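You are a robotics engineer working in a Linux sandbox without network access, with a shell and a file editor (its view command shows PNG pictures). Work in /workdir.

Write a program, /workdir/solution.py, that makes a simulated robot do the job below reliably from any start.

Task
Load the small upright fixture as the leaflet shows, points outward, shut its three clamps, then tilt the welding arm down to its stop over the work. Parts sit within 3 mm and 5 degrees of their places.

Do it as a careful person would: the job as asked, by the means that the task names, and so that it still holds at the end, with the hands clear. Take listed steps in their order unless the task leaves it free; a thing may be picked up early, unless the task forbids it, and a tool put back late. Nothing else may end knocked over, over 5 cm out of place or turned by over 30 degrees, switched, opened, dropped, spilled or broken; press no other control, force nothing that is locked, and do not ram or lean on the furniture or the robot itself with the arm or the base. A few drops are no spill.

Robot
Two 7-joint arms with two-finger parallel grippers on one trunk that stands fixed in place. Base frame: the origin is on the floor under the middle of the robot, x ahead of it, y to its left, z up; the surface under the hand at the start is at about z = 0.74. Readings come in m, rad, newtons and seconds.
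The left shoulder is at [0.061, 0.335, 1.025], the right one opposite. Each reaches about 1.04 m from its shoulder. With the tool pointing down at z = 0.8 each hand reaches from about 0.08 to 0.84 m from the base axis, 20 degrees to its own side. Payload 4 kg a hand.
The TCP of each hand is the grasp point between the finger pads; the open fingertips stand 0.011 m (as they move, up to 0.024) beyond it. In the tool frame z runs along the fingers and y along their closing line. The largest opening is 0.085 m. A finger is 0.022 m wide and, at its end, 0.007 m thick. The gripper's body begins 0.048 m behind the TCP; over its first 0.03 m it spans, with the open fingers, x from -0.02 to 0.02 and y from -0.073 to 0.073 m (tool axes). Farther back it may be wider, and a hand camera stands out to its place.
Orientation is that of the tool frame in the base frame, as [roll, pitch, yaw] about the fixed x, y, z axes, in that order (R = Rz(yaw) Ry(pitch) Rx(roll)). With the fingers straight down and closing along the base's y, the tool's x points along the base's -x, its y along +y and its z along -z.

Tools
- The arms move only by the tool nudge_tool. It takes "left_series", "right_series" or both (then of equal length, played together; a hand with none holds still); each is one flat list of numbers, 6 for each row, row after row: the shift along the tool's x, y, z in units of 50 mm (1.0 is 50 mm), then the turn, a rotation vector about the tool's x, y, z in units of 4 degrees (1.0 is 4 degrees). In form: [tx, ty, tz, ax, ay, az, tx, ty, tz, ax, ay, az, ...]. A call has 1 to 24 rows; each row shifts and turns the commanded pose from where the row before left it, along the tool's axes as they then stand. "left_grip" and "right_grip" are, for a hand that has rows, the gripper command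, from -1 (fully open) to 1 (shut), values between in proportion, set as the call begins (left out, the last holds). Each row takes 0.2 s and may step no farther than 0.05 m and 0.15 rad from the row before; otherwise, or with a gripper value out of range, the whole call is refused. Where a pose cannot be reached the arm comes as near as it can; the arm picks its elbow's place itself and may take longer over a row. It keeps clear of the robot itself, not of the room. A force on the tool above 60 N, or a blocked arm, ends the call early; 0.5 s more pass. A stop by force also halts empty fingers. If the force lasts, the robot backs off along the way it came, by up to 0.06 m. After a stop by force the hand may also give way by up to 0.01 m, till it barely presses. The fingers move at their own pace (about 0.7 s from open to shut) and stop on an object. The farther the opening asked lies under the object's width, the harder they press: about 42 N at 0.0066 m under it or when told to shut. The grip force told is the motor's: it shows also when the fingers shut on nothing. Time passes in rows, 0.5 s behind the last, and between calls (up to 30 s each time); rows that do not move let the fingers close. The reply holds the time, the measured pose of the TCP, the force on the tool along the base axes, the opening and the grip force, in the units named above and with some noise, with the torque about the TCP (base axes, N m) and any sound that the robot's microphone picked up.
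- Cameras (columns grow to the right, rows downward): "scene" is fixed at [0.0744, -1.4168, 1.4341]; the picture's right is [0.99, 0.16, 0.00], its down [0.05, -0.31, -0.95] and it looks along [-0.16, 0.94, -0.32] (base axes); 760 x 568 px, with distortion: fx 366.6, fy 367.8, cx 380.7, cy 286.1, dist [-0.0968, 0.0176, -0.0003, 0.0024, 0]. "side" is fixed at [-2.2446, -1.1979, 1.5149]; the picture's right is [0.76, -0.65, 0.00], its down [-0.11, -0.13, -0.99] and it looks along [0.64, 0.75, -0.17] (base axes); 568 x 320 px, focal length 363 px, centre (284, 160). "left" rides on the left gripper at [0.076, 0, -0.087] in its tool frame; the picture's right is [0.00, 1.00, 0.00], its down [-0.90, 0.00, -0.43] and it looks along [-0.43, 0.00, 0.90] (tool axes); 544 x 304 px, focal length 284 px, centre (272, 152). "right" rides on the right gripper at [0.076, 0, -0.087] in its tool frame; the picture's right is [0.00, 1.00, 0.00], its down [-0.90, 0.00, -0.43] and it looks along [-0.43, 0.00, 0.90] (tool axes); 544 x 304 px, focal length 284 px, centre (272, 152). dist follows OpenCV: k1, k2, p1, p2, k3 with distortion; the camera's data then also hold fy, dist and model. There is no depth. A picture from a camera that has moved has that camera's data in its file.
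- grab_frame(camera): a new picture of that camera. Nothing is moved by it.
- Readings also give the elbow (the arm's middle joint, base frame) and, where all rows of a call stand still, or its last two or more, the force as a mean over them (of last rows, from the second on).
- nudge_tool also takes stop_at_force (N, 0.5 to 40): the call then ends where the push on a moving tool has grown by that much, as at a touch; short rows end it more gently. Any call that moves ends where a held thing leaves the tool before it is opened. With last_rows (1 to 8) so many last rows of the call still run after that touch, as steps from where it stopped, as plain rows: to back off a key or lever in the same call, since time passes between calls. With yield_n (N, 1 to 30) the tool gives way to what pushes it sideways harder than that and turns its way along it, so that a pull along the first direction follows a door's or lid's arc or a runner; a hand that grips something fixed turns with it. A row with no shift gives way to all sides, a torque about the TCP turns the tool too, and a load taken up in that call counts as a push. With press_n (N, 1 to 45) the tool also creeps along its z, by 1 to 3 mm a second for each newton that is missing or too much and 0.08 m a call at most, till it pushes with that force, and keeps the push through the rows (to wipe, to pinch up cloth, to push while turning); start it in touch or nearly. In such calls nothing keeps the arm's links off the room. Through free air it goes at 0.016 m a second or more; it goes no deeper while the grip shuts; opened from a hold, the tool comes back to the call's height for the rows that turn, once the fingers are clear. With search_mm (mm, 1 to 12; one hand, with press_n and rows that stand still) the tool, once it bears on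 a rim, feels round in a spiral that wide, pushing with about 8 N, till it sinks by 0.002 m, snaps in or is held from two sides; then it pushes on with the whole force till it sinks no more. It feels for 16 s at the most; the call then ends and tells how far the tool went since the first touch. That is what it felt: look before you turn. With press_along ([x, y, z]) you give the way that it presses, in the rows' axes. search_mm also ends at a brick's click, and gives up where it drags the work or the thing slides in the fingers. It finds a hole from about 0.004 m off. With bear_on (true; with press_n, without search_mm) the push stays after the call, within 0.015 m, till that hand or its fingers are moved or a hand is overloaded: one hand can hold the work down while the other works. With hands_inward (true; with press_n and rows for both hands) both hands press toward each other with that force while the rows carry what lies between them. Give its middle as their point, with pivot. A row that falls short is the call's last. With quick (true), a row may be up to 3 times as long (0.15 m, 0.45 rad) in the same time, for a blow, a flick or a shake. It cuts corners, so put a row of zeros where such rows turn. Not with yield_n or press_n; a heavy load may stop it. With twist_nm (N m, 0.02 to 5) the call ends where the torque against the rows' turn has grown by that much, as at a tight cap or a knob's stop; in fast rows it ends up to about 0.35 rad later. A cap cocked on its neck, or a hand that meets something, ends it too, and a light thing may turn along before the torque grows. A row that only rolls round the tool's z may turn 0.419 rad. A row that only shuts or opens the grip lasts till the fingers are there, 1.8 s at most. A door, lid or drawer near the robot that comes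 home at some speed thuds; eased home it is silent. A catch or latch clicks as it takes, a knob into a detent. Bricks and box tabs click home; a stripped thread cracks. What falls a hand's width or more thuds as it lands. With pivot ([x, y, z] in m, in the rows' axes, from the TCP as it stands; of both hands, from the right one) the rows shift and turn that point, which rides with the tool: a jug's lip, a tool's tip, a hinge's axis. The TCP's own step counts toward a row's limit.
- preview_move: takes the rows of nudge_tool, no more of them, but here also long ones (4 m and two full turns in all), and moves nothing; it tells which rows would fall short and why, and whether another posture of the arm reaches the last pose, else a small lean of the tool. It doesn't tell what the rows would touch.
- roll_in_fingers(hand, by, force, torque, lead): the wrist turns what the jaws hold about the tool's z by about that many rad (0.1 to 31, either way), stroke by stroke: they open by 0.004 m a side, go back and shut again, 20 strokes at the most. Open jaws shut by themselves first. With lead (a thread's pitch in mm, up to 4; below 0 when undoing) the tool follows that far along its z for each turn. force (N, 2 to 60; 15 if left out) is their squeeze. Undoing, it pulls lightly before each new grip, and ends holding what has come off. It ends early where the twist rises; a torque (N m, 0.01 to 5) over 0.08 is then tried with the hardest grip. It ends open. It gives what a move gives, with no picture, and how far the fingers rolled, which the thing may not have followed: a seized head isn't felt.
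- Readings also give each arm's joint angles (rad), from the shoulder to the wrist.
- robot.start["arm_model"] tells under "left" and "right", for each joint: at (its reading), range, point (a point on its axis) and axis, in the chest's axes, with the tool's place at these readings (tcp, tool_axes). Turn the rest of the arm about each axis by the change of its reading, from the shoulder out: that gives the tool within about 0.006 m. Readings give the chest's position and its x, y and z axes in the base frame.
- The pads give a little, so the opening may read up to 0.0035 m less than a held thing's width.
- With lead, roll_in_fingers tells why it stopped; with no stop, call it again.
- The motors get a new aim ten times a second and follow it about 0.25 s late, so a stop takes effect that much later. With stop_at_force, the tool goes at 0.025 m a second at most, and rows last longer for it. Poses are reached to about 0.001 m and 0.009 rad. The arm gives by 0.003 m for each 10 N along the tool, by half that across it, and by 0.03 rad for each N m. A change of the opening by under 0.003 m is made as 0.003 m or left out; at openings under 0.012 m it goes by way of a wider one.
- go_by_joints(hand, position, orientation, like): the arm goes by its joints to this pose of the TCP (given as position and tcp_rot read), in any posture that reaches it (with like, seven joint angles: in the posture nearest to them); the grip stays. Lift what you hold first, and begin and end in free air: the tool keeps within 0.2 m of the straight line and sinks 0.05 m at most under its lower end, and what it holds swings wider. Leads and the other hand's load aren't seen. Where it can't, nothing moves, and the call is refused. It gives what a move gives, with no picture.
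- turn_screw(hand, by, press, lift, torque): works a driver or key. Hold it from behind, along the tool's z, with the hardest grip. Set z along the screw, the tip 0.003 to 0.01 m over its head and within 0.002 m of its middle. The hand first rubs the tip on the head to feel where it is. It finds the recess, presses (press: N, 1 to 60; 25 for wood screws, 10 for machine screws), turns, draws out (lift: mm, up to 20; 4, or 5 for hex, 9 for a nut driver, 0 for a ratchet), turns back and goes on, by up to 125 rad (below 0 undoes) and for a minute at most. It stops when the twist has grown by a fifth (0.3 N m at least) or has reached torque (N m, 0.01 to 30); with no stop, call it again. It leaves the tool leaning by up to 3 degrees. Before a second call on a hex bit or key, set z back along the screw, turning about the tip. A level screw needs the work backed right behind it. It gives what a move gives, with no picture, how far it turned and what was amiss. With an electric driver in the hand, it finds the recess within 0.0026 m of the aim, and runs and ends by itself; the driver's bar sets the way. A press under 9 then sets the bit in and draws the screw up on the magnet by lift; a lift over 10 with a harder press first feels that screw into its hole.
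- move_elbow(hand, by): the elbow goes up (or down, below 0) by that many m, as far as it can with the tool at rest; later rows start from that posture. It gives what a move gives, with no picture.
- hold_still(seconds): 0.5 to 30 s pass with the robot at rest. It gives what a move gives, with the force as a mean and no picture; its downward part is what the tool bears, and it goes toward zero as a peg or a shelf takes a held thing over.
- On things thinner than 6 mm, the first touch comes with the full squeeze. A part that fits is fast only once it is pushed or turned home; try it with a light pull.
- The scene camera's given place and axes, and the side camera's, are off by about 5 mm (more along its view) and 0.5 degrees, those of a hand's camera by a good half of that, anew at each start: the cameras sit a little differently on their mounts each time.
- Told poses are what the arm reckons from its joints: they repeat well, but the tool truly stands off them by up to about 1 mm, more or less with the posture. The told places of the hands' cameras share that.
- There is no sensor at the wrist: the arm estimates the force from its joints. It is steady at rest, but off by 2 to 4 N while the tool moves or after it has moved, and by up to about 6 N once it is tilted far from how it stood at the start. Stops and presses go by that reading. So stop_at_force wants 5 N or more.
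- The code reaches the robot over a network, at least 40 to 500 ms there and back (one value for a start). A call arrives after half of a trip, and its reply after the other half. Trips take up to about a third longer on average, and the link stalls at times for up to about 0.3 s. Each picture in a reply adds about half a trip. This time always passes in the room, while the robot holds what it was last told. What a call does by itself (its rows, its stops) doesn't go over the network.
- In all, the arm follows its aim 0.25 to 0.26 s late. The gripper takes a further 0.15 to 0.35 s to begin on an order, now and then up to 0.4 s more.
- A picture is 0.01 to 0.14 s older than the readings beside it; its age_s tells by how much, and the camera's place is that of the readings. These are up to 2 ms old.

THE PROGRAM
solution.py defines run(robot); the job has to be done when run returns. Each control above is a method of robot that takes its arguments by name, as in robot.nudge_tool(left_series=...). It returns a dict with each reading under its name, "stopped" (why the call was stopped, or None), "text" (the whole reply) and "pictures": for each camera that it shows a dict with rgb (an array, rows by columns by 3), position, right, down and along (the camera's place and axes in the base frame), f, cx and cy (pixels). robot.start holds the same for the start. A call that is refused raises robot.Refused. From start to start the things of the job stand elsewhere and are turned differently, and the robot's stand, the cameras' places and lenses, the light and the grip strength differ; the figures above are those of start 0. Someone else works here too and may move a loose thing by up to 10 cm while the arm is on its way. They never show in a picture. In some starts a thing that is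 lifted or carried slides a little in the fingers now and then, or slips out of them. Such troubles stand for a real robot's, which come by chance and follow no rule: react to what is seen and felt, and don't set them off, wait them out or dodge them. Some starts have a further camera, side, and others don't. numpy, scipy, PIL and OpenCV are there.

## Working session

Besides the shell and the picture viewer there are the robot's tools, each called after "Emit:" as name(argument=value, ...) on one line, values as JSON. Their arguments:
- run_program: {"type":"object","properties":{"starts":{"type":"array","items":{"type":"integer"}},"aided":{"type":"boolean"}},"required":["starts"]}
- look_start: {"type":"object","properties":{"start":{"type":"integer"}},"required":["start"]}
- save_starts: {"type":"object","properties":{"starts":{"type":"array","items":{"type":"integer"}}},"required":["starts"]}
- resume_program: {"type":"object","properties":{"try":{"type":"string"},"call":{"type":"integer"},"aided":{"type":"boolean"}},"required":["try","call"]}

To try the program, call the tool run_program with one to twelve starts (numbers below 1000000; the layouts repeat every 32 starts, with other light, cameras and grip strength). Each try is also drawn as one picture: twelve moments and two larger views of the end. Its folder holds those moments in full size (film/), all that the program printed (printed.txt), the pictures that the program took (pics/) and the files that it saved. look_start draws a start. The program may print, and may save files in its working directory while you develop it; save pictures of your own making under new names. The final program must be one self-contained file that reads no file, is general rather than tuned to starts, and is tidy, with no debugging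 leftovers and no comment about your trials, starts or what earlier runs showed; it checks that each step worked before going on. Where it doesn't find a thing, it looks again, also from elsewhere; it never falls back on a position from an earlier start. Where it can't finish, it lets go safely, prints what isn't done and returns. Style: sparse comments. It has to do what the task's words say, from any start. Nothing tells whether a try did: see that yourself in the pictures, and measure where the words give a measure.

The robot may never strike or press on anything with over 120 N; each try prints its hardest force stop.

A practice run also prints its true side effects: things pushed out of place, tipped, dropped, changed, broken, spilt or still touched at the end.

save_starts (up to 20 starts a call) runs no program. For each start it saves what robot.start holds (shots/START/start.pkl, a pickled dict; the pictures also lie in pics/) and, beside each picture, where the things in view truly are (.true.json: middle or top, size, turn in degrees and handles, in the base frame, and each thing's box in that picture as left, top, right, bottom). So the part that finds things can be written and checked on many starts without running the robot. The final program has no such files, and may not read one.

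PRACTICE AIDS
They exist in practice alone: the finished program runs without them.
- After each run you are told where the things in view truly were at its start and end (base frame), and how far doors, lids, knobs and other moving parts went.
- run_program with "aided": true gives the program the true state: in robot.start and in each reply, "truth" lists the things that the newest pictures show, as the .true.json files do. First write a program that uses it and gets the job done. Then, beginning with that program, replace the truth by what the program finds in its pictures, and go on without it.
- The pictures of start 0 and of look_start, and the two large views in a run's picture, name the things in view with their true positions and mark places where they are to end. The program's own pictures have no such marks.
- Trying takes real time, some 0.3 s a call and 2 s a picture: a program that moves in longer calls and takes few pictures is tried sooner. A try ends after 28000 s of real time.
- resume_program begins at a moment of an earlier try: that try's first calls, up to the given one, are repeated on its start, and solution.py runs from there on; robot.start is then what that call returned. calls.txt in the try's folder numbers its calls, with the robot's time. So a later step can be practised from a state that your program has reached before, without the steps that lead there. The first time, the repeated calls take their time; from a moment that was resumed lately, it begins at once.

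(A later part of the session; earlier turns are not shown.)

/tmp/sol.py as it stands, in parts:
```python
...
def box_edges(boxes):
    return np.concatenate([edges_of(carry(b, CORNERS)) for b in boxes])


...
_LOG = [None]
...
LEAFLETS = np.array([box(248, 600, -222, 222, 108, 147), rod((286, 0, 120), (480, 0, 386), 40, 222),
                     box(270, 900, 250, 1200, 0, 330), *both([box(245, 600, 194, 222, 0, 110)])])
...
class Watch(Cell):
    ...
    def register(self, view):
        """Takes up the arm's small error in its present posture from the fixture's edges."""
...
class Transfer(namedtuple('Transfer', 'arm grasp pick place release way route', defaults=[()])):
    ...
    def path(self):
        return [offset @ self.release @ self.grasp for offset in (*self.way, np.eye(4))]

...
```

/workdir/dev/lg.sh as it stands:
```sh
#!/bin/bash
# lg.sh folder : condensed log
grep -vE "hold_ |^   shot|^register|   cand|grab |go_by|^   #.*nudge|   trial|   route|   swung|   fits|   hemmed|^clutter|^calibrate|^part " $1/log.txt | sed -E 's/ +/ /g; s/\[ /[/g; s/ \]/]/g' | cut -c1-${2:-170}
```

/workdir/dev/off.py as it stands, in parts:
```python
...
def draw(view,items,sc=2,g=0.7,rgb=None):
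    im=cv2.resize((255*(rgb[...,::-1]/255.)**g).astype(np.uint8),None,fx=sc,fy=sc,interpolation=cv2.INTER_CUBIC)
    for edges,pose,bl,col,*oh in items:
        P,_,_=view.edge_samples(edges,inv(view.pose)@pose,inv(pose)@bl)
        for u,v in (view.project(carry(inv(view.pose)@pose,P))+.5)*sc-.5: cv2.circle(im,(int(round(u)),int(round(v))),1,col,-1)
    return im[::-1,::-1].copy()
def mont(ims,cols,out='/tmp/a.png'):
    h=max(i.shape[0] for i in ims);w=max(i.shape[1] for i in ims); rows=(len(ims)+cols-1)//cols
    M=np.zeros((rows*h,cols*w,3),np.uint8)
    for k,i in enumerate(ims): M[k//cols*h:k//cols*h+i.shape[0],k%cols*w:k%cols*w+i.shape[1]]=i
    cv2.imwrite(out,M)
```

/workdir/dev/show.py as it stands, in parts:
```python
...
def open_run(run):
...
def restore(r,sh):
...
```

Emit:
run_program(starts=[1,4,9,6,7,12,13,14,15,16], aided=true)

```text
start 1: the program ran to its end; ended at 1288 s after 548 calls; force stops 0; side effects: none; picture: runs/015_start1/film.png
truly, at the start (base frame, m): spigot foot middle [0.351, -0.346, 0.751], turned 37.0 degrees; pointed upright middle [0.358, 0.114, 0.752], turned -87.0 degrees; spigot foot middle [0.556, -0.221, 0.751], turned 10.0 degrees; pointed upright middle [0.366, 0.191, 0.752], turned -103.0 degrees; short cross tube middle [0.283, 0.012, 0.75], turned -98.0 degrees; right fixture clamp plunger middle [0.386, -0.212, 0.892], slid to 0.0121 (shut -0.001, open 0.014); welding arm middle [0.509, -0.087, 0.932], turned to 0.0 degrees (shut 0.0, open 50.0); right fixture clamp lever middle [0.345, -0.229, 0.892], turned to 98.0 degrees (shut 0.0, open 98.0); left fixture clamp lever middle [0.345, 0.039, 0.892], turned to 98.0 degrees (shut 0.0, open 98.0); left fixture clamp plunger middle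 [0.386, 0.023, 0.892], slid to 0.0121 (shut -0.001, open 0.014); middle fixture clamp lever middle [0.326, -0.095, 0.862], turned to 98.0 degrees (shut 0.0, open 98.0); leaflet middle [0.744, -0.095, 1.013], turned -90.0 degrees; middle fixture clamp plunger middle [0.342, -0.095, 0.822], slid to 0.0121 (shut -0.001, open 0.014)
truly, at the end (base frame, m): spigot foot middle [0.385, -0.17, 0.781], turned 90.0 degrees; pointed upright middle [0.385, -0.17, 0.869], turned 90.0 degrees; spigot foot middle [0.385, -0.02, 0.781], turned 90.0 degrees; pointed upright middle [0.385, -0.02, 0.868], turned -90.0 degrees; short cross tube middle [0.382, -0.094, 0.82], turned -90.0 degrees; locating peg middle [0.305, 0.735, 0.772], turned -90.0 degrees; locating peg middle [0.353, 0.735, 0.772], turned -90.0 degrees
truly, parts that move: right fixture clamp plunger slides from -1 (shut) to 14 (open) mm: 12.1 at the start, 0 to 12.1 on the way, 0 at the end; welding arm turns from 0 (shut) to 50 (open) degrees: 0 at the start, 0 to 50 on the way, 50 at the end; right fixture clamp lever turns from 0 (shut) to 98 (open) degrees: 98 at the start, -0 to 98 on the way, -0 at the end; left fixture clamp lever turns from 0 (shut) to 98 (open) degrees: 98 at the start, -0 to 98 on the way, -0 at the end; left fixture clamp plunger slides from -1 (shut) to 14 (open) mm: 12.1 at the start, 0 to 12.1 on the way, 0 at the end; middle fixture clamp lever turns from 0 (shut) to 98 (open) degrees: 98 at the start, -0 to 98 on the way, -0 at the end; middle fixture clamp plunger slides from -1 (shut) to 14 (open) mm: 12.1 at the start, -0 to 12.1 on the way, 0 at the end
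load the left upright: the upright slipped out
load the left upright: the upright slipped out
The fixture is loaded and clamped, the welding arm is down.

start 4: the program ran to its end; ended at 313 s after 123 calls; force stops 0; side effects: none; picture: runs/015_start4/film.png
truly, at the start (base frame, m): spigot foot middle [0.606, -0.154, 0.751], turned 120.0 degrees; pointed upright middle [0.362, 0.179, 0.752], turned -90.0 degrees; spigot foot middle [0.301, -0.263, 0.751], turned -168.0 degrees; pointed upright middle [0.372, 0.245, 0.752], turned -99.0 degrees; short cross tube middle [0.5, 0.133, 0.75], turned 102.0 degrees; left fixture clamp plunger middle [0.386, 0.073, 0.892], slid to 0.0121 (shut -0.001, open 0.014); left fixture clamp lever middle [0.345, 0.089, 0.892], turned to 98.0 degrees (shut 0.0, open 98.0); right fixture clamp plunger middle [0.386, -0.163, 0.892], slid to 0.0121 (shut -0.001, open 0.014); right fixture clamp lever middle [0.345, -0.179, 0.892], turned to 98.0 degrees (shut 0.0, open 98.0); welding arm middle [0.509, -0.037, 0.932], turned to 0.0 degrees (shut 0.0, open 50.0); middle fixture clamp lever middle [0.326, -0.045, 0.862], turned to 98.0 degrees (shut 0.0, open 98.0); middle fixture clamp plunger middle [0.342, -0.045, 0.822], slid to 0.0121 (shut -0.001, open 0.014); star nut middle [0.485, 0.33, 0.751], turned -90.0 degrees; clamp bridge middle [0.365, 0.338, 0.748], turned -90.0 degrees; star nut middle [0.485, 0.395, 0.751], turned -90.0 degrees; clamp bridge middle [0.365, 0.395, 0.748], turned -90.0 degrees
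truly, at the end (base frame, m): spigot foot middle [0.67, -0.16, 0.751], turned 120.0 degrees; pointed upright middle [0.362, 0.179, 0.752], turned -90.0 degrees; spigot foot middle [0.385, -0.12, 0.781], turned -90.0 degrees; pointed upright middle [0.372, 0.245, 0.752], turned -99.0 degrees; short cross tube middle [0.5, 0.133, 0.75], turned 102.0 degrees
truly, parts that move: left fixture clamp plunger slides from -1 (shut) to 14 (open) mm: 12.1 at the start, 12.1 to 12.1 on the way, 12.1 at the end; left fixture clamp lever turns from 0 (shut) to 98 (open) degrees: 98 at the start, 98 to 98 on the way, 98 at the end; right fixture clamp plunger slides from -1 (shut) to 14 (open) mm: 12.1 at the start, 12.1 to 12.1 on the way, 12.1 at the end; right fixture clamp lever turns from 0 (shut) to 98 (open) degrees: 98 at the start, 98 to 98 on the way, 98 at the end; welding arm turns from 0 (shut) to 50 (open) degrees: 0 at the start, 0 to 0 on the way, 0 at the end; middle fixture clamp lever turns from 0 (shut) to 98 (open) degrees: 98 at the start, 98 to 98 on the way, 98 at the end; middle fixture clamp plunger slides from -1 (shut) to 14 (open) mm: 12.1 at the start, 12.1 to 12.1 on the way, 12.1 at the end
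load the left foot: the foot is not where it was
load the left foot: no way to move the foot on
load the left foot: no way to move the foot on
load the left foot: no way to move the foot on
load the left foot: no way to move the foot on
load the left foot: no way to move the foot on
load the left foot: no way to move the foot on
load the left foot: no way to move the foot on
load the left foot: no way to move the foot on
load the left foot: no way to move the foot on
load the left foot: no way to move the foot on
Not done: load the left foot, load the right upright, load the left upright, load the cross tube, check the loaded parts, shut the left clamp, shut the right clamp, shut the middle clamp, check the clamped parts, tilt the welding arm.

start 9: the program ran to its end; ended at 1051 s after 427 calls; force stops 0; side effects: none; picture: runs/015_start9/film.png
truly, at the start (base frame, m): spigot foot middle [0.586, -0.287, 0.751], turned -175.0 degrees; pointed upright middle [0.694, 0.131, 0.752], turned -126.0 degrees; spigot foot middle [0.471, -0.089, 0.751], turned -172.0 degrees; pointed upright middle [0.6, 0.242, 0.752], turned -85.0 degrees; short cross tube middle [0.515, 0.035, 0.75], turned -96.0 degrees; right fixture clamp lever middle [0.545, -0.179, 0.892], turned to 98.0 degrees (shut 0.0, open 98.0); right fixture clamp plunger middle [0.586, -0.162, 0.892], slid to 0.0121 (shut -0.001, open 0.014); left fixture clamp lever middle [0.545, 0.089, 0.892], turned to 98.0 degrees (shut 0.0, open 98.0); left fixture clamp plunger middle [0.586, 0.073, 0.892], slid to 0.0121 (shut -0.001, open 0.014); middle fixture clamp lever middle [0.526, -0.045, 0.862], turned to 98.0 degrees (shut 0.0, open 98.0); middle fixture clamp plunger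 middle [0.542, -0.045, 0.822], slid to 0.0121 (shut -0.001, open 0.014); welding arm middle [0.709, -0.037, 0.932], turned to 0.0 degrees (shut 0.0, open 50.0); clamp bridge middle [0.565, 0.338, 0.748], turned -90.0 degrees; clamp bridge middle [0.565, 0.395, 0.748], turned -90.0 degrees; star nut middle [0.685, 0.33, 0.751], turned -90.0 degrees
truly, at the end (base frame, m): spigot foot middle [0.585, 0.031, 0.781], turned 180.0 degrees; pointed upright middle [0.584, -0.12, 0.868], turned 90.0 degrees; spigot foot middle [0.585, -0.12, 0.781], turned -180.0 degrees; pointed upright middle [0.584, 0.031, 0.869], turned -90.0 degrees; short cross tube middle [0.582, -0.044, 0.82], turned -90.0 degrees
truly, parts that move: right fixture clamp lever turns from 0 (shut) to 98 (open) degrees: 98 at the start, -0 to 98 on the way, -0 at the end; right fixture clamp plunger slides from -1 (shut) to 14 (open) mm: 12.1 at the start, 0 to 12.1 on the way, 0 at the end; left fixture clamp lever turns from 0 (shut) to 98 (open) degrees: 98 at the start, -0 to 98 on the way, -0 at the end; left fixture clamp plunger slides from -1 (shut) to 14 (open) mm: 12.1 at the start, 0 to 12.1 on the way, 0 at the end; middle fixture clamp lever turns from 0 (shut) to 98 (open) degrees: 98 at the start, -0 to 98 on the way, -0 at the end; middle fixture clamp plunger slides from -1 (shut) to 14 (open) mm: 12.1 at the start, 0 to 12.1 on the way, 0 at the end; welding arm turns from 0 (shut) to 50 (open) degrees: 0 at the start, 0 to 50 on the way, 50 at the end
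load the right upright: the upright slipped out
The fixture is loaded and clamped, the welding arm is down.

start 6: the program ran to its end; ended at 610 s after 270 calls; force stops 0; side effects: none; picture: runs/015_start6/film.png
truly, at the start (base frame, m): spigot foot middle [0.622, -0.158, 0.751], turned 115.0 degrees; pointed upright middle [0.48, 0.215, 0.752], turned -99.0 degrees; spigot foot middle [0.385, -0.1, 0.751], turned 46.0 degrees; pointed upright middle [0.453, 0.319, 0.752], turned -104.0 degrees; short cross tube middle [0.387, 0.097, 0.75], turned 127.0 degrees; left fixture clamp lever middle [0.445, 0.139, 0.892], turned to 98.0 degrees (shut 0.0, open 98.0); left fixture clamp plunger middle [0.486, 0.123, 0.892], slid to 0.0121 (shut -0.001, open 0.014); right fixture clamp lever middle [0.445, -0.129, 0.892], turned to 98.0 degrees (shut 0.0, open 98.0); right fixture clamp plunger middle [0.486, -0.113, 0.892], slid to 0.0121 (shut -0.001, open 0.014); welding arm middle [0.609, 0.013, 0.932], turned to 0.0 degrees (shut 0.0, open 50.0); middle fixture clamp lever middle [0.426, 0.005, 0.862], turned to 98.0 degrees (shut 0.0, open 98.0); middle fixture clamp plunger middle [0.442, 0.005, 0.822], slid to 0.0121 (shut -0.001, open 0.014); clamp bridge middle [0.465, 0.388, 0.748], turned -90.0 degrees; star nut middle [0.585, 0.38, 0.751], turned -90.0 degrees; clamp bridge middle [0.465, 0.445, 0.748], turned -90.0 degrees; star nut middle [0.585, 0.445, 0.751], turned -90.0 degrees
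truly, at the end (base frame, m): spigot foot middle [0.485, 0.08, 0.781], turned 180.0 degrees; pointed upright middle [0.612, 0.231, 0.832], turned 176.0 degrees; spigot foot middle [0.485, -0.07, 0.781], turned 0.0 degrees; pointed upright middle [0.485, -0.071, 0.868], turned 90.0 degrees; short cross tube middle [0.387, 0.097, 0.75], turned 127.0 degrees
truly, parts that move: left fixture clamp lever turns from 0 (shut) to 98 (open) degrees: 98 at the start, 98 to 98 on the way, 98 at the end; left fixture clamp plunger slides from -1 (shut) to 14 (open) mm: 12.1 at the start, 12.1 to 12.1 on the way, 12.1 at the end; right fixture clamp lever turns from 0 (shut) to 98 (open) degrees: 98 at the start, 98 to 98 on the way, 98 at the end; right fixture clamp plunger slides from -1 (shut) to 14 (open) mm: 12.1 at the start, 12.1 to 12.1 on the way, 12.1 at the end; welding arm turns from 0 (shut) to 50 (open) degrees: 0 at the start, 0 to 0 on the way, 0 at the end; middle fixture clamp lever turns from 0 (shut) to 98 (open) degrees: 98 at the start, 98 to 98 on the way, 98 at the end; middle fixture clamp plunger slides from -1 (shut) to 14 (open) mm: 12.1 at the start, 12.1 to 12.1 on the way, 12.1 at the end
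load the right upright: the upright slipped out
load the left upright: no way to move the upright on
load the left upright: no way to move the upright on
load the left upright: no way to move the upright on
load the left upright: no way to move the upright on
load the left upright: no way to move the upright on
load the left upright: no way to move the upright on
load the left upright: no way to move the upright on
load the left upright: no way to move the upright on
load the left upright: no way to move the upright on
load the left upright: no way to move the upright on
Not done: load the left upright, load the cross tube, check the loaded parts, shut the left clamp, shut the right clamp, shut the middle clamp, check the clamped parts, tilt the welding arm.

start 7: the program ran to its end; ended at 1039 s after 430 calls; force stops 0; side effects: none; picture: runs/015_start7/film.png
truly, at the start (base frame, m): spigot foot middle [0.264, -0.021, 0.751], turned -35.0 degrees; pointed upright middle [0.349, 0.195, 0.752], turned -92.0 degrees; spigot foot middle [0.3, -0.126, 0.751], turned -163.0 degrees; pointed upright middle [0.395, 0.26, 0.752], turned -100.0 degrees; short cross tube middle [0.282, 0.089, 0.75], turned 60.0 degrees; welding arm middle [0.509, -0.037, 0.932], turned to 0.0 degrees (shut 0.0, open 50.0); right fixture clamp plunger middle [0.386, -0.163, 0.892], slid to 0.0121 (shut -0.001, open 0.014); right fixture clamp lever middle [0.345, -0.179, 0.892], turned to 98.0 degrees (shut 0.0, open 98.0); left fixture clamp plunger middle [0.386, 0.073, 0.892], slid to 0.0121 (shut -0.001, open 0.014); middle fixture clamp lever middle [0.326, -0.045, 0.862], turned to 98.0 degrees (shut 0.0, open 98.0); left fixture clamp lever middle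 [0.345, 0.089, 0.892], turned to 98.0 degrees (shut 0.0, open 98.0); middle fixture clamp plunger middle [0.342, -0.045, 0.822], slid to 0.0121 (shut -0.001, open 0.014); star nut middle [0.485, 0.33, 0.751], turned -90.0 degrees; star nut middle [0.485, 0.395, 0.751], turned -90.0 degrees; clamp bridge middle [0.365, 0.338, 0.748], turned -90.0 degrees; clamp bridge middle [0.365, 0.395, 0.748], turned -90.0 degrees
truly, at the end (base frame, m): spigot foot middle [0.385, 0.03, 0.781], turned -90.0 degrees; pointed upright middle [0.385, -0.12, 0.869], turned 90.0 degrees; spigot foot middle [0.385, -0.12, 0.781], turned -180.0 degrees; pointed upright middle [0.384, 0.03, 0.869], turned -90.0 degrees; short cross tube middle [0.382, -0.046, 0.82], turned 90.0 degrees
truly, parts that move: welding arm turns from 0 (shut) to 50 (open) degrees: 0 at the start, 0 to 50 on the way, 50 at the end; right fixture clamp plunger slides from -1 (shut) to 14 (open) mm: 12.1 at the start, 0 to 12.1 on the way, 0 at the end; right fixture clamp lever turns from 0 (shut) to 98 (open) degrees: 98 at the start, -0 to 98 on the way, -0 at the end; left fixture clamp plunger slides from -1 (shut) to 14 (open) mm: 12.1 at the start, 0 to 12.1 on the way, 0 at the end; middle fixture clamp lever turns from 0 (shut) to 98 (open) degrees: 98 at the start, -0 to 98 on the way, -0 at the end; left fixture clamp lever turns from 0 (shut) to 98 (open) degrees: 98 at the start, -0 to 98 on the way, -0 at the end; middle fixture clamp plunger slides from -1 (shut) to 14 (open) mm: 12.1 at the start, 0 to 12.1 on the way, 0 at the end
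load the right foot: the foot slipped out
load the right upright: the upright slipped out
load the right upright: no way to the next pose
load the cross tube: the cross tube slipped out
The fixture is loaded and clamped, the welding arm is down.

start 12: the program ran to its end; ended at 960 s after 426 calls; force stops 0; side effects: none; picture: runs/015_start12/film.png
truly, at the start (base frame, m): spigot foot middle [0.336, -0.132, 0.751], turned 35.0 degrees; pointed upright middle [0.511, 0.222, 0.752], turned -104.0 degrees; spigot foot middle [0.473, -0.239, 0.751], turned -12.0 degrees; pointed upright middle [0.422, 0.32, 0.752], turned -83.0 degrees; short cross tube middle [0.342, 0.129, 0.75], turned 81.0 degrees; right fixture clamp plunger middle [0.436, -0.112, 0.892], slid to 0.0121 (shut -0.001, open 0.014); right fixture clamp lever middle [0.395, -0.129, 0.892], turned to 98.0 degrees (shut 0.0, open 98.0); welding arm middle [0.559, 0.013, 0.932], turned to 0.0 degrees (shut 0.0, open 50.0); left fixture clamp lever middle [0.395, 0.139, 0.892], turned to 98.0 degrees (shut 0.0, open 98.0); middle fixture clamp lever middle [0.376, 0.005, 0.862], turned to 98.0 degrees (shut 0.0, open 98.0); left fixture clamp plunger middle [0.436, 0.123, 0.892], slid to 0.0121 (shut -0.001, open 0.014); middle fixture clamp plunger middle [0.392, 0.005, 0.822], slid to 0.0121 (shut -0.001, open 0.014); leaflet middle [0.794, 0.005, 1.013], turned -90.0 degrees; clamp bridge middle [0.415, 0.388, 0.748], turned -90.0 degrees; star nut middle [0.535, 0.38, 0.751], turned -90.0 degrees; clamp bridge middle [0.415, 0.445, 0.748], turned -90.0 degrees
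truly, at the end (base frame, m): spigot foot middle [0.435, -0.07, 0.781], turned 90.0 degrees; pointed upright middle [0.435, 0.08, 0.869], turned -90.0 degrees; spigot foot middle [0.435, 0.08, 0.781], turned 0.0 degrees; pointed upright middle [0.435, -0.07, 0.869], turned 90.0 degrees; short cross tube middle [0.432, 0.004, 0.82], turned 90.0 degrees
truly, parts that move: right fixture clamp plunger slides from -1 (shut) to 14 (open) mm: 12.1 at the start, 0 to 12.1 on the way, 0 at the end; right fixture clamp lever turns from 0 (shut) to 98 (open) degrees: 98 at the start, -0 to 98 on the way, -0 at the end; welding arm turns from 0 (shut) to 50 (open) degrees: 0 at the start, 0 to 50 on the way, 50 at the end; left fixture clamp lever turns from 0 (shut) to 98 (open) degrees: 98 at the start, -0 to 98 on the way, -0 at the end; middle fixture clamp lever turns from 0 (shut) to 98 (open) degrees: 98 at the start, -0 to 98 on the way, -0 at the end; left fixture clamp plunger slides from -1 (shut) to 14 (open) mm: 12.1 at the start, 0 to 12.1 on the way, 0 at the end; middle fixture clamp plunger slides from -1 (shut) to 14 (open) mm: 12.1 at the start, 0 to 12.1 on the way, 0 at the end
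The fixture is loaded and clamped, the welding arm is down.

start 13: the program ran to its end; ended at 864 s after 388 calls; force stops 0; side effects: none; picture: runs/015_start13/film.png
truly, at the start (base frame, m): spigot foot middle [0.325, -0.124, 0.751], turned 79.0 degrees; pointed upright middle [0.504, 0.179, 0.752], turned -93.0 degrees; spigot foot middle [0.374, -0.26, 0.751], turned -85.0 degrees; pointed upright middle [0.466, 0.234, 0.752], turned -92.0 degrees; short cross tube middle [0.341, 0.083, 0.75], turned -108.0 degrees; right fixture clamp lever middle [0.395, -0.179, 0.892], turned to 98.0 degrees (shut 0.0, open 98.0); right fixture clamp plunger middle [0.436, -0.163, 0.892], slid to 0.0121 (shut -0.001, open 0.014); left fixture clamp lever middle [0.395, 0.089, 0.892], turned to 98.0 degrees (shut 0.0, open 98.0); left fixture clamp plunger middle [0.436, 0.073, 0.892], slid to 0.0121 (shut -0.001, open 0.014); welding arm middle [0.559, -0.037, 0.932], turned to 0.0 degrees (shut 0.0, open 50.0); middle fixture clamp lever middle [0.376, -0.045, 0.862], turned to 98.0 degrees (shut 0.0, open 98.0); middle fixture clamp plunger middle [0.392, -0.045, 0.822], slid to 0.0121 (shut -0.001, open 0.014); clamp bridge middle [0.415, 0.338, 0.748], turned -90.0 degrees; star nut middle [0.535, 0.33, 0.751], turned -90.0 degrees; clamp bridge middle [0.415, 0.395, 0.748], turned -90.0 degrees; star nut middle [0.535, 0.395, 0.751], turned -90.0 degrees
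truly, at the end (base frame, m): spigot foot middle [0.435, -0.12, 0.781], turned 0.0 degrees; pointed upright middle [0.435, -0.12, 0.869], turned 90.0 degrees; spigot foot middle [0.435, 0.03, 0.781], turned -90.0 degrees; pointed upright middle [0.435, 0.03, 0.869], turned -90.0 degrees; short cross tube middle [0.432, -0.045, 0.82], turned -90.0 degrees
truly, parts that move: right fixture clamp lever turns from 0 (shut) to 98 (open) degrees: 98 at the start, -0 to 98 on the way, -0 at the end; right fixture clamp plunger slides from -1 (shut) to 14 (open) mm: 12.1 at the start, 0 to 12.1 on the way, 0 at the end; left fixture clamp lever turns from 0 (shut) to 98 (open) degrees: 98 at the start, -0 to 98 on the way, -0 at the end; left fixture clamp plunger slides from -1 (shut) to 14 (open) mm: 12.1 at the start, 0 to 12.1 on the way, 0 at the end; welding arm turns from 0 (shut) to 50 (open) degrees: 0 at the start, 0 to 50 on the way, 50 at the end; middle fixture clamp lever turns from 0 (shut) to 98 (open) degrees: 98 at the start, -0 to 98 on the way, -0 at the end; middle fixture clamp plunger slides from -1 (shut) to 14 (open) mm: 12.1 at the start, 0 to 12.1 on the way, 0 at the end
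The fixture is loaded and clamped, the welding arm is down.

start 14: the program ran to its end; ended at 1312 s after 580 calls; force stops 0; side effects: none; picture: runs/015_start14/film.png
truly, at the start (base frame, m): spigot foot middle [0.51, -0.276, 0.751], turned -16.0 degrees; pointed upright middle [0.543, 0.177, 0.752], turned -89.0 degrees; spigot foot middle [0.665, -0.108, 0.751], turned 6.0 degrees; pointed upright middle [0.564, 0.256, 0.752], turned -83.0 degrees; short cross tube middle [0.394, -0.251, 0.75], turned 92.0 degrees; left fixture clamp lever middle [0.445, 0.089, 0.892], turned to 98.0 degrees (shut 0.0, open 98.0); left fixture clamp plunger middle [0.486, 0.073, 0.892], slid to 0.0121 (shut -0.001, open 0.014); right fixture clamp lever middle [0.445, -0.179, 0.892], turned to 98.0 degrees (shut 0.0, open 98.0); right fixture clamp plunger middle [0.486, -0.162, 0.892], slid to 0.0121 (shut -0.001, open 0.014); middle fixture clamp lever middle [0.426, -0.045, 0.862], turned to 98.0 degrees (shut 0.0, open 98.0); welding arm middle [0.609, -0.037, 0.932], turned to 0.0 degrees (shut 0.0, open 50.0); middle fixture clamp plunger middle [0.442, -0.045, 0.822], slid to 0.0121 (shut -0.001, open 0.014); clamp bridge middle [0.465, 0.338, 0.748], turned -90.0 degrees; star nut middle [0.585, 0.33, 0.751], turned -90.0 degrees; clamp bridge middle [0.465, 0.395, 0.748], turned -90.0 degrees; star nut middle [0.585, 0.395, 0.751], turned -90.0 degrees
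truly, at the end (base frame, m): spigot foot middle [0.485, -0.12, 0.781], turned 0.0 degrees; pointed upright middle [0.485, -0.12, 0.869], turned 90.0 degrees; spigot foot middle [0.484, 0.031, 0.781], turned 0.0 degrees; pointed upright middle [0.484, 0.03, 0.869], turned -90.0 degrees; short cross tube middle [0.482, -0.046, 0.82], turned 90.0 degrees
truly, parts that move: left fixture clamp lever turns from 0 (shut) to 98 (open) degrees: 98 at the start, -0 to 98 on the way, -0 at the end; left fixture clamp plunger slides from -1 (shut) to 14 (open) mm: 12.1 at the start, 0 to 12.1 on the way, 0 at the end; right fixture clamp lever turns from 0 (shut) to 98 (open) degrees: 98 at the start, -0 to 98 on the way, -0 at the end; right fixture clamp plunger slides from -1 (shut) to 14 (open) mm: 12.1 at the start, 0 to 12.1 on the way, 0 at the end; middle fixture clamp lever turns from 0 (shut) to 98 (open) degrees: 98 at the start, -0 to 98 on the way, -0 at the end; welding arm turns from 0 (shut) to 50 (open) degrees: 0 at the start, 0 to 50 on the way, 50 at the end; middle fixture clamp plunger slides from -1 (shut) to 14 (open) mm: 12.1 at the start, 0 to 12.1 on the way, 0 at the end
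load the right upright: the upright slipped out
load the right upright: the upright slipped out
load the cross tube: the cross tube is not where it was
load the cross tube: the cross tube slipped out
The fixture is loaded and clamped, the welding arm is down.

start 15: the program ran to its end; ended at 756 s after 353 calls; force stops 0; side effects: none; picture: runs/015_start15/film.png
truly, at the start (base frame, m): spigot foot middle [0.33, -0.252, 0.751], turned 68.0 degrees; pointed upright middle [0.422, 0.071, 0.752], turned -79.0 degrees; spigot foot middle [0.346, -0.363, 0.751], turned -150.0 degrees; pointed upright middle [0.499, 0.168, 0.752], turned -101.0 degrees; short cross tube middle [0.326, -0.093, 0.75], turned 72.0 degrees; right fixture clamp lever middle [0.395, -0.279, 0.892], turned to 98.0 degrees (shut 0.0, open 98.0); right fixture clamp plunger middle [0.436, -0.262, 0.892], slid to 0.0121 (shut -0.001, open 0.014); left fixture clamp plunger middle [0.436, -0.027, 0.892], slid to 0.0121 (shut -0.001, open 0.014); left fixture clamp lever middle [0.395, -0.011, 0.892], turned to 98.0 degrees (shut 0.0, open 98.0); middle fixture clamp lever middle [0.376, -0.145, 0.862], turned to 98.0 degrees (shut 0.0, open 98.0); welding arm middle [0.559, -0.137, 0.932], turned to 0.0 degrees (shut 0.0, open 50.0); middle fixture clamp plunger middle [0.392, -0.145, 0.822], slid to 0.0121 (shut -0.001, open 0.014); leaflet middle [0.794, -0.145, 1.013], turned -90.0 degrees; star nut middle [0.535, 0.23, 0.751], turned -90.0 degrees; clamp bridge middle [0.415, 0.238, 0.748], turned -90.0 degrees
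truly, at the end (base frame, m): spigot foot middle [0.435, -0.22, 0.781], turned 90.0 degrees; pointed upright middle [0.434, -0.07, 0.869], turned -90.0 degrees; spigot foot middle [0.435, -0.069, 0.781], turned -90.0 degrees; pointed upright middle [0.434, -0.22, 0.869], turned 90.0 degrees; short cross tube middle [0.432, -0.144, 0.82], turned 90.0 degrees; locating peg middle [0.355, 0.685, 0.772], turned -90.0 degrees
truly, parts that move: right fixture clamp lever turns from 0 (shut) to 98 (open) degrees: 98 at the start, -0 to 98 on the way, -0 at the end; right fixture clamp plunger slides from -1 (shut) to 14 (open) mm: 12.1 at the start, 0 to 12.1 on the way, 0 at the end; left fixture clamp plunger slides from -1 (shut) to 14 (open) mm: 12.1 at the start, 0 to 12.1 on the way, 0 at the end; left fixture clamp lever turns from 0 (shut) to 98 (open) degrees: 98 at the start, -0 to 98 on the way, -0 at the end; middle fixture clamp lever turns from 0 (shut) to 98 (open) degrees: 98 at the start, -0 to 98 on the way, -0 at the end; welding arm turns from 0 (shut) to 50 (open) degrees: 0 at the start, 0 to 50 on the way, 50 at the end; middle fixture clamp plunger slides from -1 (shut) to 14 (open) mm: 12.1 at the start, 0 to 12.2 on the way, 0 at the end
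The fixture is loaded and clamped, the welding arm is down.

start 16: the program ran to its end; ended at 1057 s after 401 calls; force stops 0; side effects: none; picture: runs/015_start16/film.png
truly, at the start (base frame, m): spigot foot middle [0.441, -0.262, 0.751], turned -131.0 degrees; pointed upright middle [0.569, 0.153, 0.752], turned -100.0 degrees; spigot foot middle [0.616, -0.237, 0.751], turned 112.0 degrees; pointed upright middle [0.516, 0.244, 0.752], turned -81.0 degrees; short cross tube middle [0.374, 0.033, 0.75], turned 107.0 degrees; right fixture clamp lever middle [0.445, -0.179, 0.892], turned to 98.0 degrees (shut 0.0, open 98.0); right fixture clamp plunger middle [0.486, -0.162, 0.892], slid to 0.0121 (shut -0.001, open 0.014); left fixture clamp lever middle [0.445, 0.089, 0.892], turned to 98.0 degrees (shut 0.0, open 98.0); left fixture clamp plunger middle [0.486, 0.073, 0.892], slid to 0.0121 (shut -0.001, open 0.014); middle fixture clamp lever middle [0.426, -0.045, 0.862], turned to 98.0 degrees (shut 0.0, open 98.0); welding arm middle [0.609, -0.037, 0.932], turned to 0.0 degrees (shut 0.0, open 50.0); middle fixture clamp plunger middle [0.442, -0.045, 0.822], slid to 0.0121 (shut -0.001, open 0.014); clamp bridge middle [0.465, 0.338, 0.748], turned -90.0 degrees; star nut middle [0.585, 0.33, 0.751], turned -90.0 degrees; clamp bridge middle [0.465, 0.395, 0.748], turned -90.0 degrees; star nut middle [0.585, 0.395, 0.751], turned -90.0 degrees
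truly, at the end (base frame, m): spigot foot middle [0.485, -0.12, 0.781], turned -90.0 degrees; pointed upright middle [0.484, -0.12, 0.869], turned 91.0 degrees; spigot foot middle [0.485, 0.031, 0.781], turned -180.0 degrees; pointed upright middle [0.485, 0.03, 0.869], turned -90.0 degrees; short cross tube middle [0.482, -0.045, 0.82], turned 90.0 degrees
truly, parts that move: right fixture clamp lever turns from 0 (shut) to 98 (open) degrees: 98 at the start, -0 to 98 on the way, -0 at the end; right fixture clamp plunger slides from -1 (shut) to 14 (open) mm: 12.1 at the start, 0 to 12.1 on the way, 0 at the end; left fixture clamp lever turns from 0 (shut) to 98 (open) degrees: 98 at the start, -0 to 98 on the way, -0 at the end; left fixture clamp plunger slides from -1 (shut) to 14 (open) mm: 12.1 at the start, 0 to 12.1 on the way, 0 at the end; middle fixture clamp lever turns from 0 (shut) to 98 (open) degrees: 98 at the start, -0 to 98 on the way, -0 at the end; welding arm turns from 0 (shut) to 50 (open) degrees: 0 at the start, 0 to 50 on the way, 50 at the end; middle fixture clamp plunger slides from -1 (shut) to 14 (open) mm: 12.1 at the start, 0 to 12.1 on the way, 0 at the end
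The fixture is loaded and clamped, the welding arm is down.
```

```bash
cd /workdir; dev/lg.sh runs/015_start4 150 | head -40; echo; dev/lg.sh runs/015_start6 150 | tail -52 | head -36; grep -n "   trial" runs/015_start6/log.txt | tail -12 | cut -c1-170; cat dev/show.py
```

```text
 chain 33 [('left', array([-100., -156., 0.]), 5.9), ('left', array([0., -75., 30.]), 8.2)]
PICK right foot left None 0 [-87.3 -219. 32.5] [-0. -11. 12.5] [-100. -156. 0.] [-0. -0. 0.]
locate foot [-0.05 0.28 -0.06 -0. 0.08 -0.15] 0.96 72 [32, 32, 33, 32, 32, 33, 33, 32, 33, 12, 3] [-84.2 -218. 0.] [-0. 0.1 12.3] ERR [-0.2 -0. 0. 0.3
locate foot [-0.25 -0.32 0.07 -0.08 0.01 -0.23] 0.91 76 [31, 31, 31, 27, 31, 2, 30, -2, 7, 4, 7] [-84.4 -218.4 0.1] [-0.1 0.1 12.1] ERR [-0.4 -0.4 0.1
hold [0.01 -0.07 0.5] [-0.07 0.8 0.08] ERR [0.4 0.1 0.1 0.1 0.]
PUT right foot left None 0 [-87.3 -219. 32.5] [-0. -11. 12.5] [-100. -156. 0.] [-0. -0. 0.]
hold [-0.09 0.07 0.19] [-0.04 0.25 0.09] ERR [0.3 0. -0.8 0.3 1.]
lowered to -0.25
 chain 20 [('left', array([0., -75., 30.]), 6.0)]
PICK right foot left right foot 0 [-100. -145.9 32.2] [0. 40. 90.] [0. -75.2 29.8] [-0. -0. 90.]
locate foot [-1.29 0.43 -0.05 0.05 0.01 0.1] 1.0 67 [34, 34, 34, 34, 34, 34, 25, 32, 34, 7, 32] [-101.3 -155.9 -0.1] [0. 0. 0.1] ERR [-0.3 0.1 -0.1 0.
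locate foot [0.3 0.29 -0.17 0.06 -0. -0.08] 0.91 57 [23, 23, 15, 12, 5, 14, 0, 14, 14, 1, -5] [-101. -155.6 -0.2] [0.1 0. 0.] ERR [-0. 0.4 -0.2 0. 0.]
hold [0.07 -0. 1.49] [0.72 0. 0.02] ERR [-0.2 -0.9 -0.9 -0.3 0.]
PUT right foot left right foot 0 [-100. -145.9 32.2] [0. 40. 90.] [0. -75.2 29.8] [-0. -0. 90.]
hold [0.18 -0.02 0.05] [0.09 0.02 0.12] ERR [0.2 -0.6 -0.6 0.4 19.]
hold [-0.49 0. 0.58] [-0.32 0.01 0.04] ERR [1.2 -1.5 -1.6 -0. 1.]
hold [0.11 0.06 -0.22] [-0.25 0.05 0.05] ERR [0.6 -1.1 -1.4 0.2 1.]
lowered to -1.0
locate foot [-0.35 1.05 -0.93 0.3 -0.84 -0.45] 0.93 100 [43, -16, -12, -1, 14, 11, 10, 8, 12, 13, 42] [0.4 -74.7 28.9] [0.3 -0.8 -0.4] ERR [0.2 0.2 -1
slot right foot [0.21 0.42 -0.93] 0.9959642096008463
 chain 78 [('left', array([0., 75., 30.]), 18.0)]
PICK left foot left left foot 0 [211.7 -114.8 32.2] [-0. 40. -149.4] [0. 75.2 29.8] [-0. -0. 0.]
locate foot [0.55 -0.13 -0.11 0.02 -0.02 -1.25] 0.9 71 [28, 28, 28, 28, 28, 28, 28, 28, 28, 28, -2] [221.1 -109.3 -0.1] [0. -0. 29.4] ERR [0.1 -0.3 -0
locate foot [1.22 -0. 0.02 -0. -0.01 0.37] 0.05 56 [-25, -24, -24, -24, -24, -24, -22, -24, -25, -30, -25] [222.2 -108.7 -0.1] [0. -0. 29.8] ERR [-62.
SETBACK the foot is not where it was
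SETBACK no way to move the foot on
SETBACK no way to move the foot on
SETBACK no way to move the foot on
SETBACK no way to move the foot on
SETBACK no way to move the foot on
SETBACK no way to move the foot on
SETBACK no way to move the foot on
SETBACK no way to move the foot on
SETBACK no way to move the foot on
SETBACK no way to move the foot on

locate foot [-0.36 -0.43 -0.14 0.01 -0. -1.14] 0.88 58 [18, 22, 16, 16, 5, 18, 12, 0, 8, 4, -2] [-85.2 -221.8 -0.2] [-0. 0. 29.3] ERR [-0.2 -0.8 -0.2 
hold [-0.81 0. -0.13] [0.36 0. 0.] ERR [0.7 -0.6 -0.5 0.2 0.]
PUT left foot right left foot 0 [-90.2 -210.2 31.5] [-0. 45. 120.] [0. 75.2 29.8] [-0. -0. 90.]
hold [-0.45 -0.03 0.68] [-0.17 -0.01 0.01] ERR [0. 1.2 -0.7 -0.2 0.]
hold [-0.01 -0.05 -0.1] [-0.09 -0.02 0.02] ERR [0.7 0.2 -2. -0.1 0.]
lowered to -1.61
locate foot [-0.1 -0.77 -0.07 0.52 -0.44 -0.05] 1.0 70 [35, -5, 1, 12, -6, -1, -14, 30, 14, 9, 35] [-0.1 75.2 29.7] [0.5 -0.4 -0.] ERR [-0.1 0.1 -0.3 
slot left foot [-0.14 -0.08 -0.07] 0.6782449713861407
 chain 34 [('left', array([124., 228., 0.]), 7.3), ('left', array([-0., -76., 35.]), 6.8)]
PICK right upright left None 0 [54.1 201.8 27.7] [0.1 -14.9 171.3] [124. 228. 0.] [-0. -0. -90.]
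locate upright [-0.1 0.24 1.56 0.13 0.08 -0.08] 0.63 82 [8, 8, 8, 8, 10, 10, 7, 8, 2, 8, 9] [-94.7 224.6 11.8] [-85.7 89.9 -94.5] ERR [1.2 0.6 -0.1 0.
locate upright [-0.23 0.06 -0.14 0.03 0.25 0.03] 0.77 55 [13, 13, 14, 13, 7, 12, 10, 9, 10, 15, 13] [-94.8 224.7 12.1] [-156.6 89.7 -165.4] ERR [1. 0.
hold [0.31 -0.13 -0.] [-0.09 -0.15 0.02] ERR [1.3 0.6 -0.7 -0.4 90.]
PUT right upright left None 0 [54.1 201.8 27.7] [0.1 -14.9 171.3] [124. 228. 0.] [-0. -0. -90.]
hold [0. 0. -0.02] [-0. -0.33 -0.02] ERR [1.2 -0.7 0.4 0.3 1.]
lowered to 0.77
 chain 10 [('left', array([-0., -76., 35.]), 6.2)]
PICK right upright left right upright 0 [124.1 222.1 161.6] [-0. -0. 90.] [-0.3 -75.9 34.8] [-0. -0. 180.]
locate upright [-0.71 -0.32 -0.04 0.09 -0.03 -0.31] 0.88 53 [19, 18, 19, 13, 19, 2, -1, 6, 4, 3, 20] [123.8 228.8 -0.] [0.1 -0. -90.3] ERR [0.7 -0.1 -
locate upright [0.42 0.55 -0.08 0.07 -0.01 -0.58] 0.83 64 [21, 21, 3, 12, 1, 19, 4, 0, 0, -9, -4] [124.4 228.4 -0.1] [0.2 -0. -90.9] ERR [1.1 -0.5 -0.
hold [0.48 -0.11 0.36] [-0.1 -0.35 -0.02] ERR [1.1 -1.7 -0.6 -0.7 0.]
PUT right upright left right upright 0 [124.1 222.1 161.6] [-0. -0. 90.] [-0.3 -75.9 34.8] [-0. -0. 180.]
SETBACK the upright slipped out
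 chain 21 [('left', array([-20., 276., 0.]), 3.8), ('left', array([-0., -76., 35.]), 7.0)]
PICK right upright left None 0 [-7.3 308.5 28.] [-0. 28. -13.7] [-20. 276. 0.] [-0. -0. -90.]
locate upright [0.12 0.21 -0.59 -0.07 -0.07 -0.12] 0.72 81 [18, 18, 15, 15, 8, 7, 17, 15, 16, 9, 16] [-120.6 336.3 11.8] [-50.2 89.8 -63.8] ERR [0.7 0
locate upright [0.04 0.02 0.27 0.02 -0.01 -0.02] 0.84 28 [10, 10, 9, 8, 7, 9, 9, 9, 6, 9, 8] [-120.4 336.2 11.8] [-50.5 89.8 -64.2] ERR [0.9 0.5 -0. 0
hold [-0.34 0.19 0.58] [0.12 -0.53 -0.03] ERR [1.2 0.7 -0.9 0.5 90.]
PUT right upright left None 0 [-7.3 308.5 28.] [-0. 28. -13.7] [-20. 276. 0.] [-0. -0. -90.]
hold [-0.54 -0.06 1.] [-0.05 -0.8 0.] ERR [1.3 -0.1 1.2 0.1 1.]
lowered to 2.47
 chain 10 [('left', array([-0., -76., 35.]), 6.9)]
PICK right upright left right upright 0 [-19.9 263.3 159.6] [-0. -24. 90.] [-0.3 -75.9 34.8] [-0. -0. 180.]
locate upright [-1.01 -0.99 0. 0.03 -0.09 0.33] 0.79 53 [15, 10, 4, 14, 16, 0, 2, -4, 8, 0, 3] [-20.9 276.9 0.] [0. -0.1 -89.7] ERR [0. 0. -0.1 0.3 0.
locate upright [-1.69 0.98 0.08 0.07 -0.01 -1.28] 0.81 69 [20, 18, 22, 13, 12, 16, 2, 22, 7, -6, 2] [-20. 278.6 0.1] [0.1 -0.1 -91.] ERR [0.9 1.7 -0. 
hold [-1.61 -0.02 0.85] [0.02 -4.59 -0.02] ERR [1.2 -1.2 -1.2 0.1 0.]
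276:   trial 1 left [ 54.1 201.8  27.7] [  0.1 -14.9 171.3] [124.  243.7 152.1] [ 0. 75. 90.] 6.7 0.6 (0, 1)
277:   trial 0 left [ 59.  201.1  28. ] [  0.1 -27.9 171.3] [ 20.  241.9 157.1] [ 0. 62. 60.] 7.7 1.4 (0, 1)
278:   trial 1 right [  7.3 219.8 161.1] [ -0. -12.  60.] [ -9.7 -75.9 195.9] [ -0. -12.  -0.] 5.7 0.7 (0, 1)
349:   trial 0 left [124.1 222.1 161.6] [-0. -0. 90.] [ -6.3 -75.9 196.4] [-0. -0. -0.] 5.8 -0.4 (0, 1)
350:   trial 1 left [124.1 222.1 161.6] [-0. -0. 90.] [ -6.3 -75.9 196.4] [-0. -0. -0.] 5.4 0.8 (0, 1)
408:   trial 0 left [-30.9 269.7 159.6] [  0. -24.  30.] [-12.9 -75.9 194.4] [ -0. -24.  -0.] 6.1 0.7 (0, 1)
409:   trial 0 left [-20.  263.4 159.6] [ -0. -24.  90.] [-12.9 -75.9 194.4] [ -0. -24.  -0.] 6.5 -0.3 (0, 1)
410:   trial 0 left [ -7.3 308.5  28. ] [ -0.   28.  -13.7] [-20.  292.  116.1] [ -0. -62. -90.] 4.2 -0.3 (0, 1)
411:   trial 1 left [-20.  263.4 159.6] [ -0. -24.  90.] [-12.9 -75.9 194.4] [ -0. -24.  -0.] 6.2 0.8 (0, 1)
412:   trial 1 left [ -7.3 308.5  28. ] [ -0.   28.  -13.7] [-20.  292.  116.1] [ -0. -62. -90.] 3.9 -0.1 (0, 1)
464:   trial 0 left [-19.9 263.3 159.6] [ -0. -24.  90.] [-12.9 -75.9 194.4] [ -0. -24.  -0.] 6.4 -0.3 (0, 1)
465:   trial 1 left [-19.9 263.3 159.6] [ -0. -24.  90.] [-12.9 -75.9 194.4] [ -0. -24.  -0.] 6.1 0.8 (0, 1)
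# show.py run cols scale shot...   (overlay of the model as it stood when the shot was taken)
import sys; sys.path.insert(0,'/workdir/dev')
import warnings; warnings.simplefilter('ignore')
from off import *
import off
KN={k.name:k for k in (FOOT,UPRIGHT,CROSS)}
def open_run(run):
    d=glob.glob(f'/workdir/runs/{int(run):03d}_*')[0] if str(run).isdigit() else run
    r=R(); r.start,shots=pickle.load(open(d+'/shots.pkl','rb'))
    if shots[0]['lens'].shape!=(4,4):
        keep=sol._LOG[0]; sol._LOG[0]=open('/dev/null','w')
        for hand in ('left','right'):
            j=Job(r); arm=j.arms[hand=='left']
            for a in j.arms: a.base=a.mean_base=shots[-1]['base']
            j.calibrate(arm,[View(arm,r.start['pictures'][hand])]+[View(arm,s['pic']) for s in shots[:4] if s['hand']==hand])
            for s in shots:
                if s['hand']==hand: s['lens']=arm.lens; s['base_']=arm.mean_base
        for s in shots: s['base']=s['base_']
        sol._LOG[0]=keep; pickle.dump((r.start,shots),open(d+'/shots.pkl','wb'))
    return r,shots
def restore(r,sh):
    j=Job(r); arm=j.arms[sh['hand']=='left']; arm.readings.update(sh['last']); arm.readings['truth']=sh['truth']
    for a in j.arms: a.base=a.mean_base=sh['base']; a.wood=sh['wood']
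    arm.lens=sh['lens']; arm.calibrated=True; j.arms_in_use=list(j.arms)
    for n,p,s in sh['parts']:
        q=Part(KN[n],p); q.slot=s or None; j.parts.append(q)
    if sh['load'] is not None: arm.load=j.parts[sh['load']]; arm.hold=sh['hold']
    for l,a in zip((*j.clamps,j.welder),sh['levers']): l.angle=a
    return j,arm,View(arm,sh['pic'])
if __name__=='__main__':
    r,shots=open_run(sys.argv[1]); ims=[]; sol._LOG[0]=open('/dev/null','w')
    for k in sys.argv[4:]:
        sh=shots[int(k.rstrip('p'))]; j,arm,v=restore(r,sh); j.register(v)
        if arm.load: arm.load.pose=arm.tool@arm.hold
        items=[] if k.endswith('p') else [(p.kind.edges,p.pose,j.blockers(p),(0,255,0)) for p in j.parts]
        im=draw(v,items,float(sys.argv[3]),rgb=sh['pic']['rgb']); cv2.putText(im,k+' '+sh['tag'],(4,14),0,0.5,(0,255,255),1); ims.append(im)
    mont(ims,int(sys.argv[2]))
```

```bash
cd /workdir && export OMP_NUM_THREADS=1 OPENBLAS_NUM_THREADS=1; dev/lg.sh runs/015_start6 150 | tail -17 | head -8; grep -E "^(part|clutter|   shot)" runs/015_start6/log.txt | tail -12 | cut -c1-250; grep -E "^(part|clutter|   shot)" runs/015_start4/log.txt | tail -5| cut -c1-200; grep -E "^(clutter)" runs/015_start*/log.txt | cut -c1-330
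```

```text
hold [-1.61 -0.02 0.85] [0.02 -4.59 -0.02] ERR [1.2 -1.2 -1.2 0.1 0.]
PUT right upright left right upright 0 [-19.9 263.3 159.6] [-0. -24. 90.] [-0.3 -75.9 34.8] [-0. -0. 180.]
hold [-0.34 -0.01 0.19] [-0.14 0.23 -0.02] ERR [-0.8 -0.3 -1.6 -0. 5.]
hold [0.07 0.04 -0.06] [-0.11 0.07 -0.02] ERR [0.2 0. -2.2 -0.1 4.]
lowered to 0.94
locate upright [0.13 0.76 0.95 -0.07 -0.26 -3.2] 0.83 70 [12, 24, 23, 13, 9, 6, 7, 12, 23, 25, 20] [0.1 -76.3 35.8] [-0.1 -0.3 176.8] ERR [0.5 -0.4 -0
slot right upright [0.54 -1.24 0.95] 3.210889625149515
SETBACK no way to move the upright on
   shot 28 survey
part upright [442.5 437.5  12.5] [-90.   -0.   90.2] ERR [223.6 211.3 -79.5   4.2   0. ]
   shot 29 inspect upright
   shot 30 confirm upright
   shot 31 hold upright
   shot 32 hold upright
   shot 33 inspect upright
   shot 34 confirm upright
   shot 35 hold upright
   shot 36 hold upright
   shot 37 hold upright
   shot 38 settle upright
   shot 14 settle foot
   shot 15 inspect foot
   shot 16 confirm foot
   shot 17 survey
part foot [ 285.2 -114.7   -0. ] [ 0.   0.  30.8] ERR [ 0.2  0.3 -0.   0.8  0. ]
runs/015_start1/log.txt:clutter [(array([399., -10.]), array([130.,  23.])), (array([309., 448.]), array([24., 35.])), (array([103., 442.]), array([16., 15.])), (array([ 98., 376.]), array([14., 12.])), (array([-20., 437.]), array([15., 56.])), (array([-20., 380.]), array([14., 58.]))]
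runs/015_start12/log.txt:clutter [(array([412., -18.]), array([124.,  10.])), (array([348., 446.]), array([26., 74.])), (array([ 98., 439.]), array([11., 12.])), (array([-20., 438.]), array([58., 14.])), (array([-20., 381.]), array([58., 13.]))]
runs/015_start13/log.txt:clutter [(array([409., -24.]), array([90., 13.])), (array([348., 447.]), array([25., 74.])), (array([102., 443.]), array([15., 16.])), (array([100., 380.]), array([12., 14.])), (array([-50., 381.]), array([11., 24.])), (array([-52., 442.]), array([10., 26.]))]
runs/015_start14/log.txt:clutter [(array([413., -77.]), array([65.,  9.])), (array([348., 445.]), array([27., 74.])), (array([102., 442.]), array([16., 16.])), (array([ 98., 381.]), array([11., 12.])), (array([-51., 436.]), array([14., 27.])), (array([-59., 382.]), array([ 8., 19.]))]
runs/015_start15/log.txt:clutter [(array([ 415., -104.]), array([10.,  7.])), (array([413.,  67.]), array([67.,  9.])), (array([323., 448.]), array([24., 47.])), (array([103., 387.]), array([7., 7.])), (array([100., 370.]), array([ 8., 10.])), (array([102., 444.]), array([16., 16.])), (array([-43., 437.]), array([15., 31.]))]
runs/015_start16/log.txt:clutter [(array([ 408., -120.]), array([20., 14.])), (array([349., 446.]), array([26., 73.])), (array([100., 380.]), array([12., 12.])), (array([101., 443.]), array([15., 15.])), (array([-20., 437.]), array([15., 58.])), (array([-21., 382.]), array([14., 59.]))]
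runs/015_start4/log.txt:clutter [(array([406., -18.]), array([124.,  16.])), (array([323., 446.]), array([43., 26.])), (array([103., 443.]), array([15., 15.])), (array([ 98., 381.]), array([13., 12.])), (array([-21., 378.]), array([16., 59.])), (array([-22., 435.]), array([17., 60.]))]
runs/015_start6/log.txt:clutter [(array([ 414., -116.]), array([24.,  8.])), (array([348., 446.]), array([26., 74.])), (array([102., 443.]), array([15., 16.])), (array([ 94., 378.]), array([10.,  8.])), (array([ 11., 435.]), array([13., 25.])), (array([  9., 380.]), array([12., 27.])), (array([-36., 379.]), array([11., 18.])), (
runs/015_start7/log.txt:clutter [(array([392., -57.]), array([85., 30.])), (array([352., 447.]), array([25., 70.])), (array([ 94., 378.]), array([10.,  8.])), (array([-19., 378.]), array([16., 57.])), (array([-21., 434.]), array([18., 59.]))]
runs/015_start9/log.txt:clutter [(array([ 406., -116.]), array([24., 16.])), (array([318., 447.]), array([25., 44.])), (array([102., 443.]), array([15., 16.])), (array([101., 379.]), array([15., 15.])), (array([ 10., 434.]), array([14., 26.])), (array([ -4., 378.]), array([14., 40.])), (array([-58., 437.]), array([15., 24.]))]
```

```bash
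cd /workdir && ls runs/015_start4 runs/015_start4/film; python - <<'E'
import cv2,glob
f=sorted(glob.glob('/workdir/runs/015_start4/film/*'))
print(f[-3:])
E
```

```text
runs/015_start4:
calls.txt
film
film.png
log.txt
pics
printed.txt
shots.pkl
solution.py

runs/015_start4/film:
00_0s.png
01_22s.png
02_42s.png
03_63s.png
04_91s.png
05_112s.png
06_127s.png
07_150s.png
08_179s.png
09_210s.png
10_261s.png
11_313s.png
['/workdir/runs/015_start4/film/09_210s.png', '/workdir/runs/015_start4/film/10_261s.png', '/workdir/runs/015_start4/film/11_313s.png']
```

```bash
cd /workdir && export OMP_NUM_THREADS=1 OPENBLAS_NUM_THREADS=1; cat > /tmp/v.py <<'E'
import sys; sys.path.insert(0,'/workdir/dev')
from show import *
sol._LOG[0]=open('/dev/null','w')
ims=[]
for run,k in (('runs/015_start4',17),('runs/015_start4',15),('runs/015_start6',28),('runs/015_start4',3)):
    r,shots=open_run(run); sh=shots[k]; j,arm,v=restore(r,sh); j.register(v)
    ims.append(draw(v,[(box_edges(LEAFLETS),np.eye(4),np.zeros((0,4,4)),(0,255,0))],1.5,rgb=sh['pic']['rgb']))
mont(ims,2)
E
python /tmp/v.py
```

```text
(no output)
```

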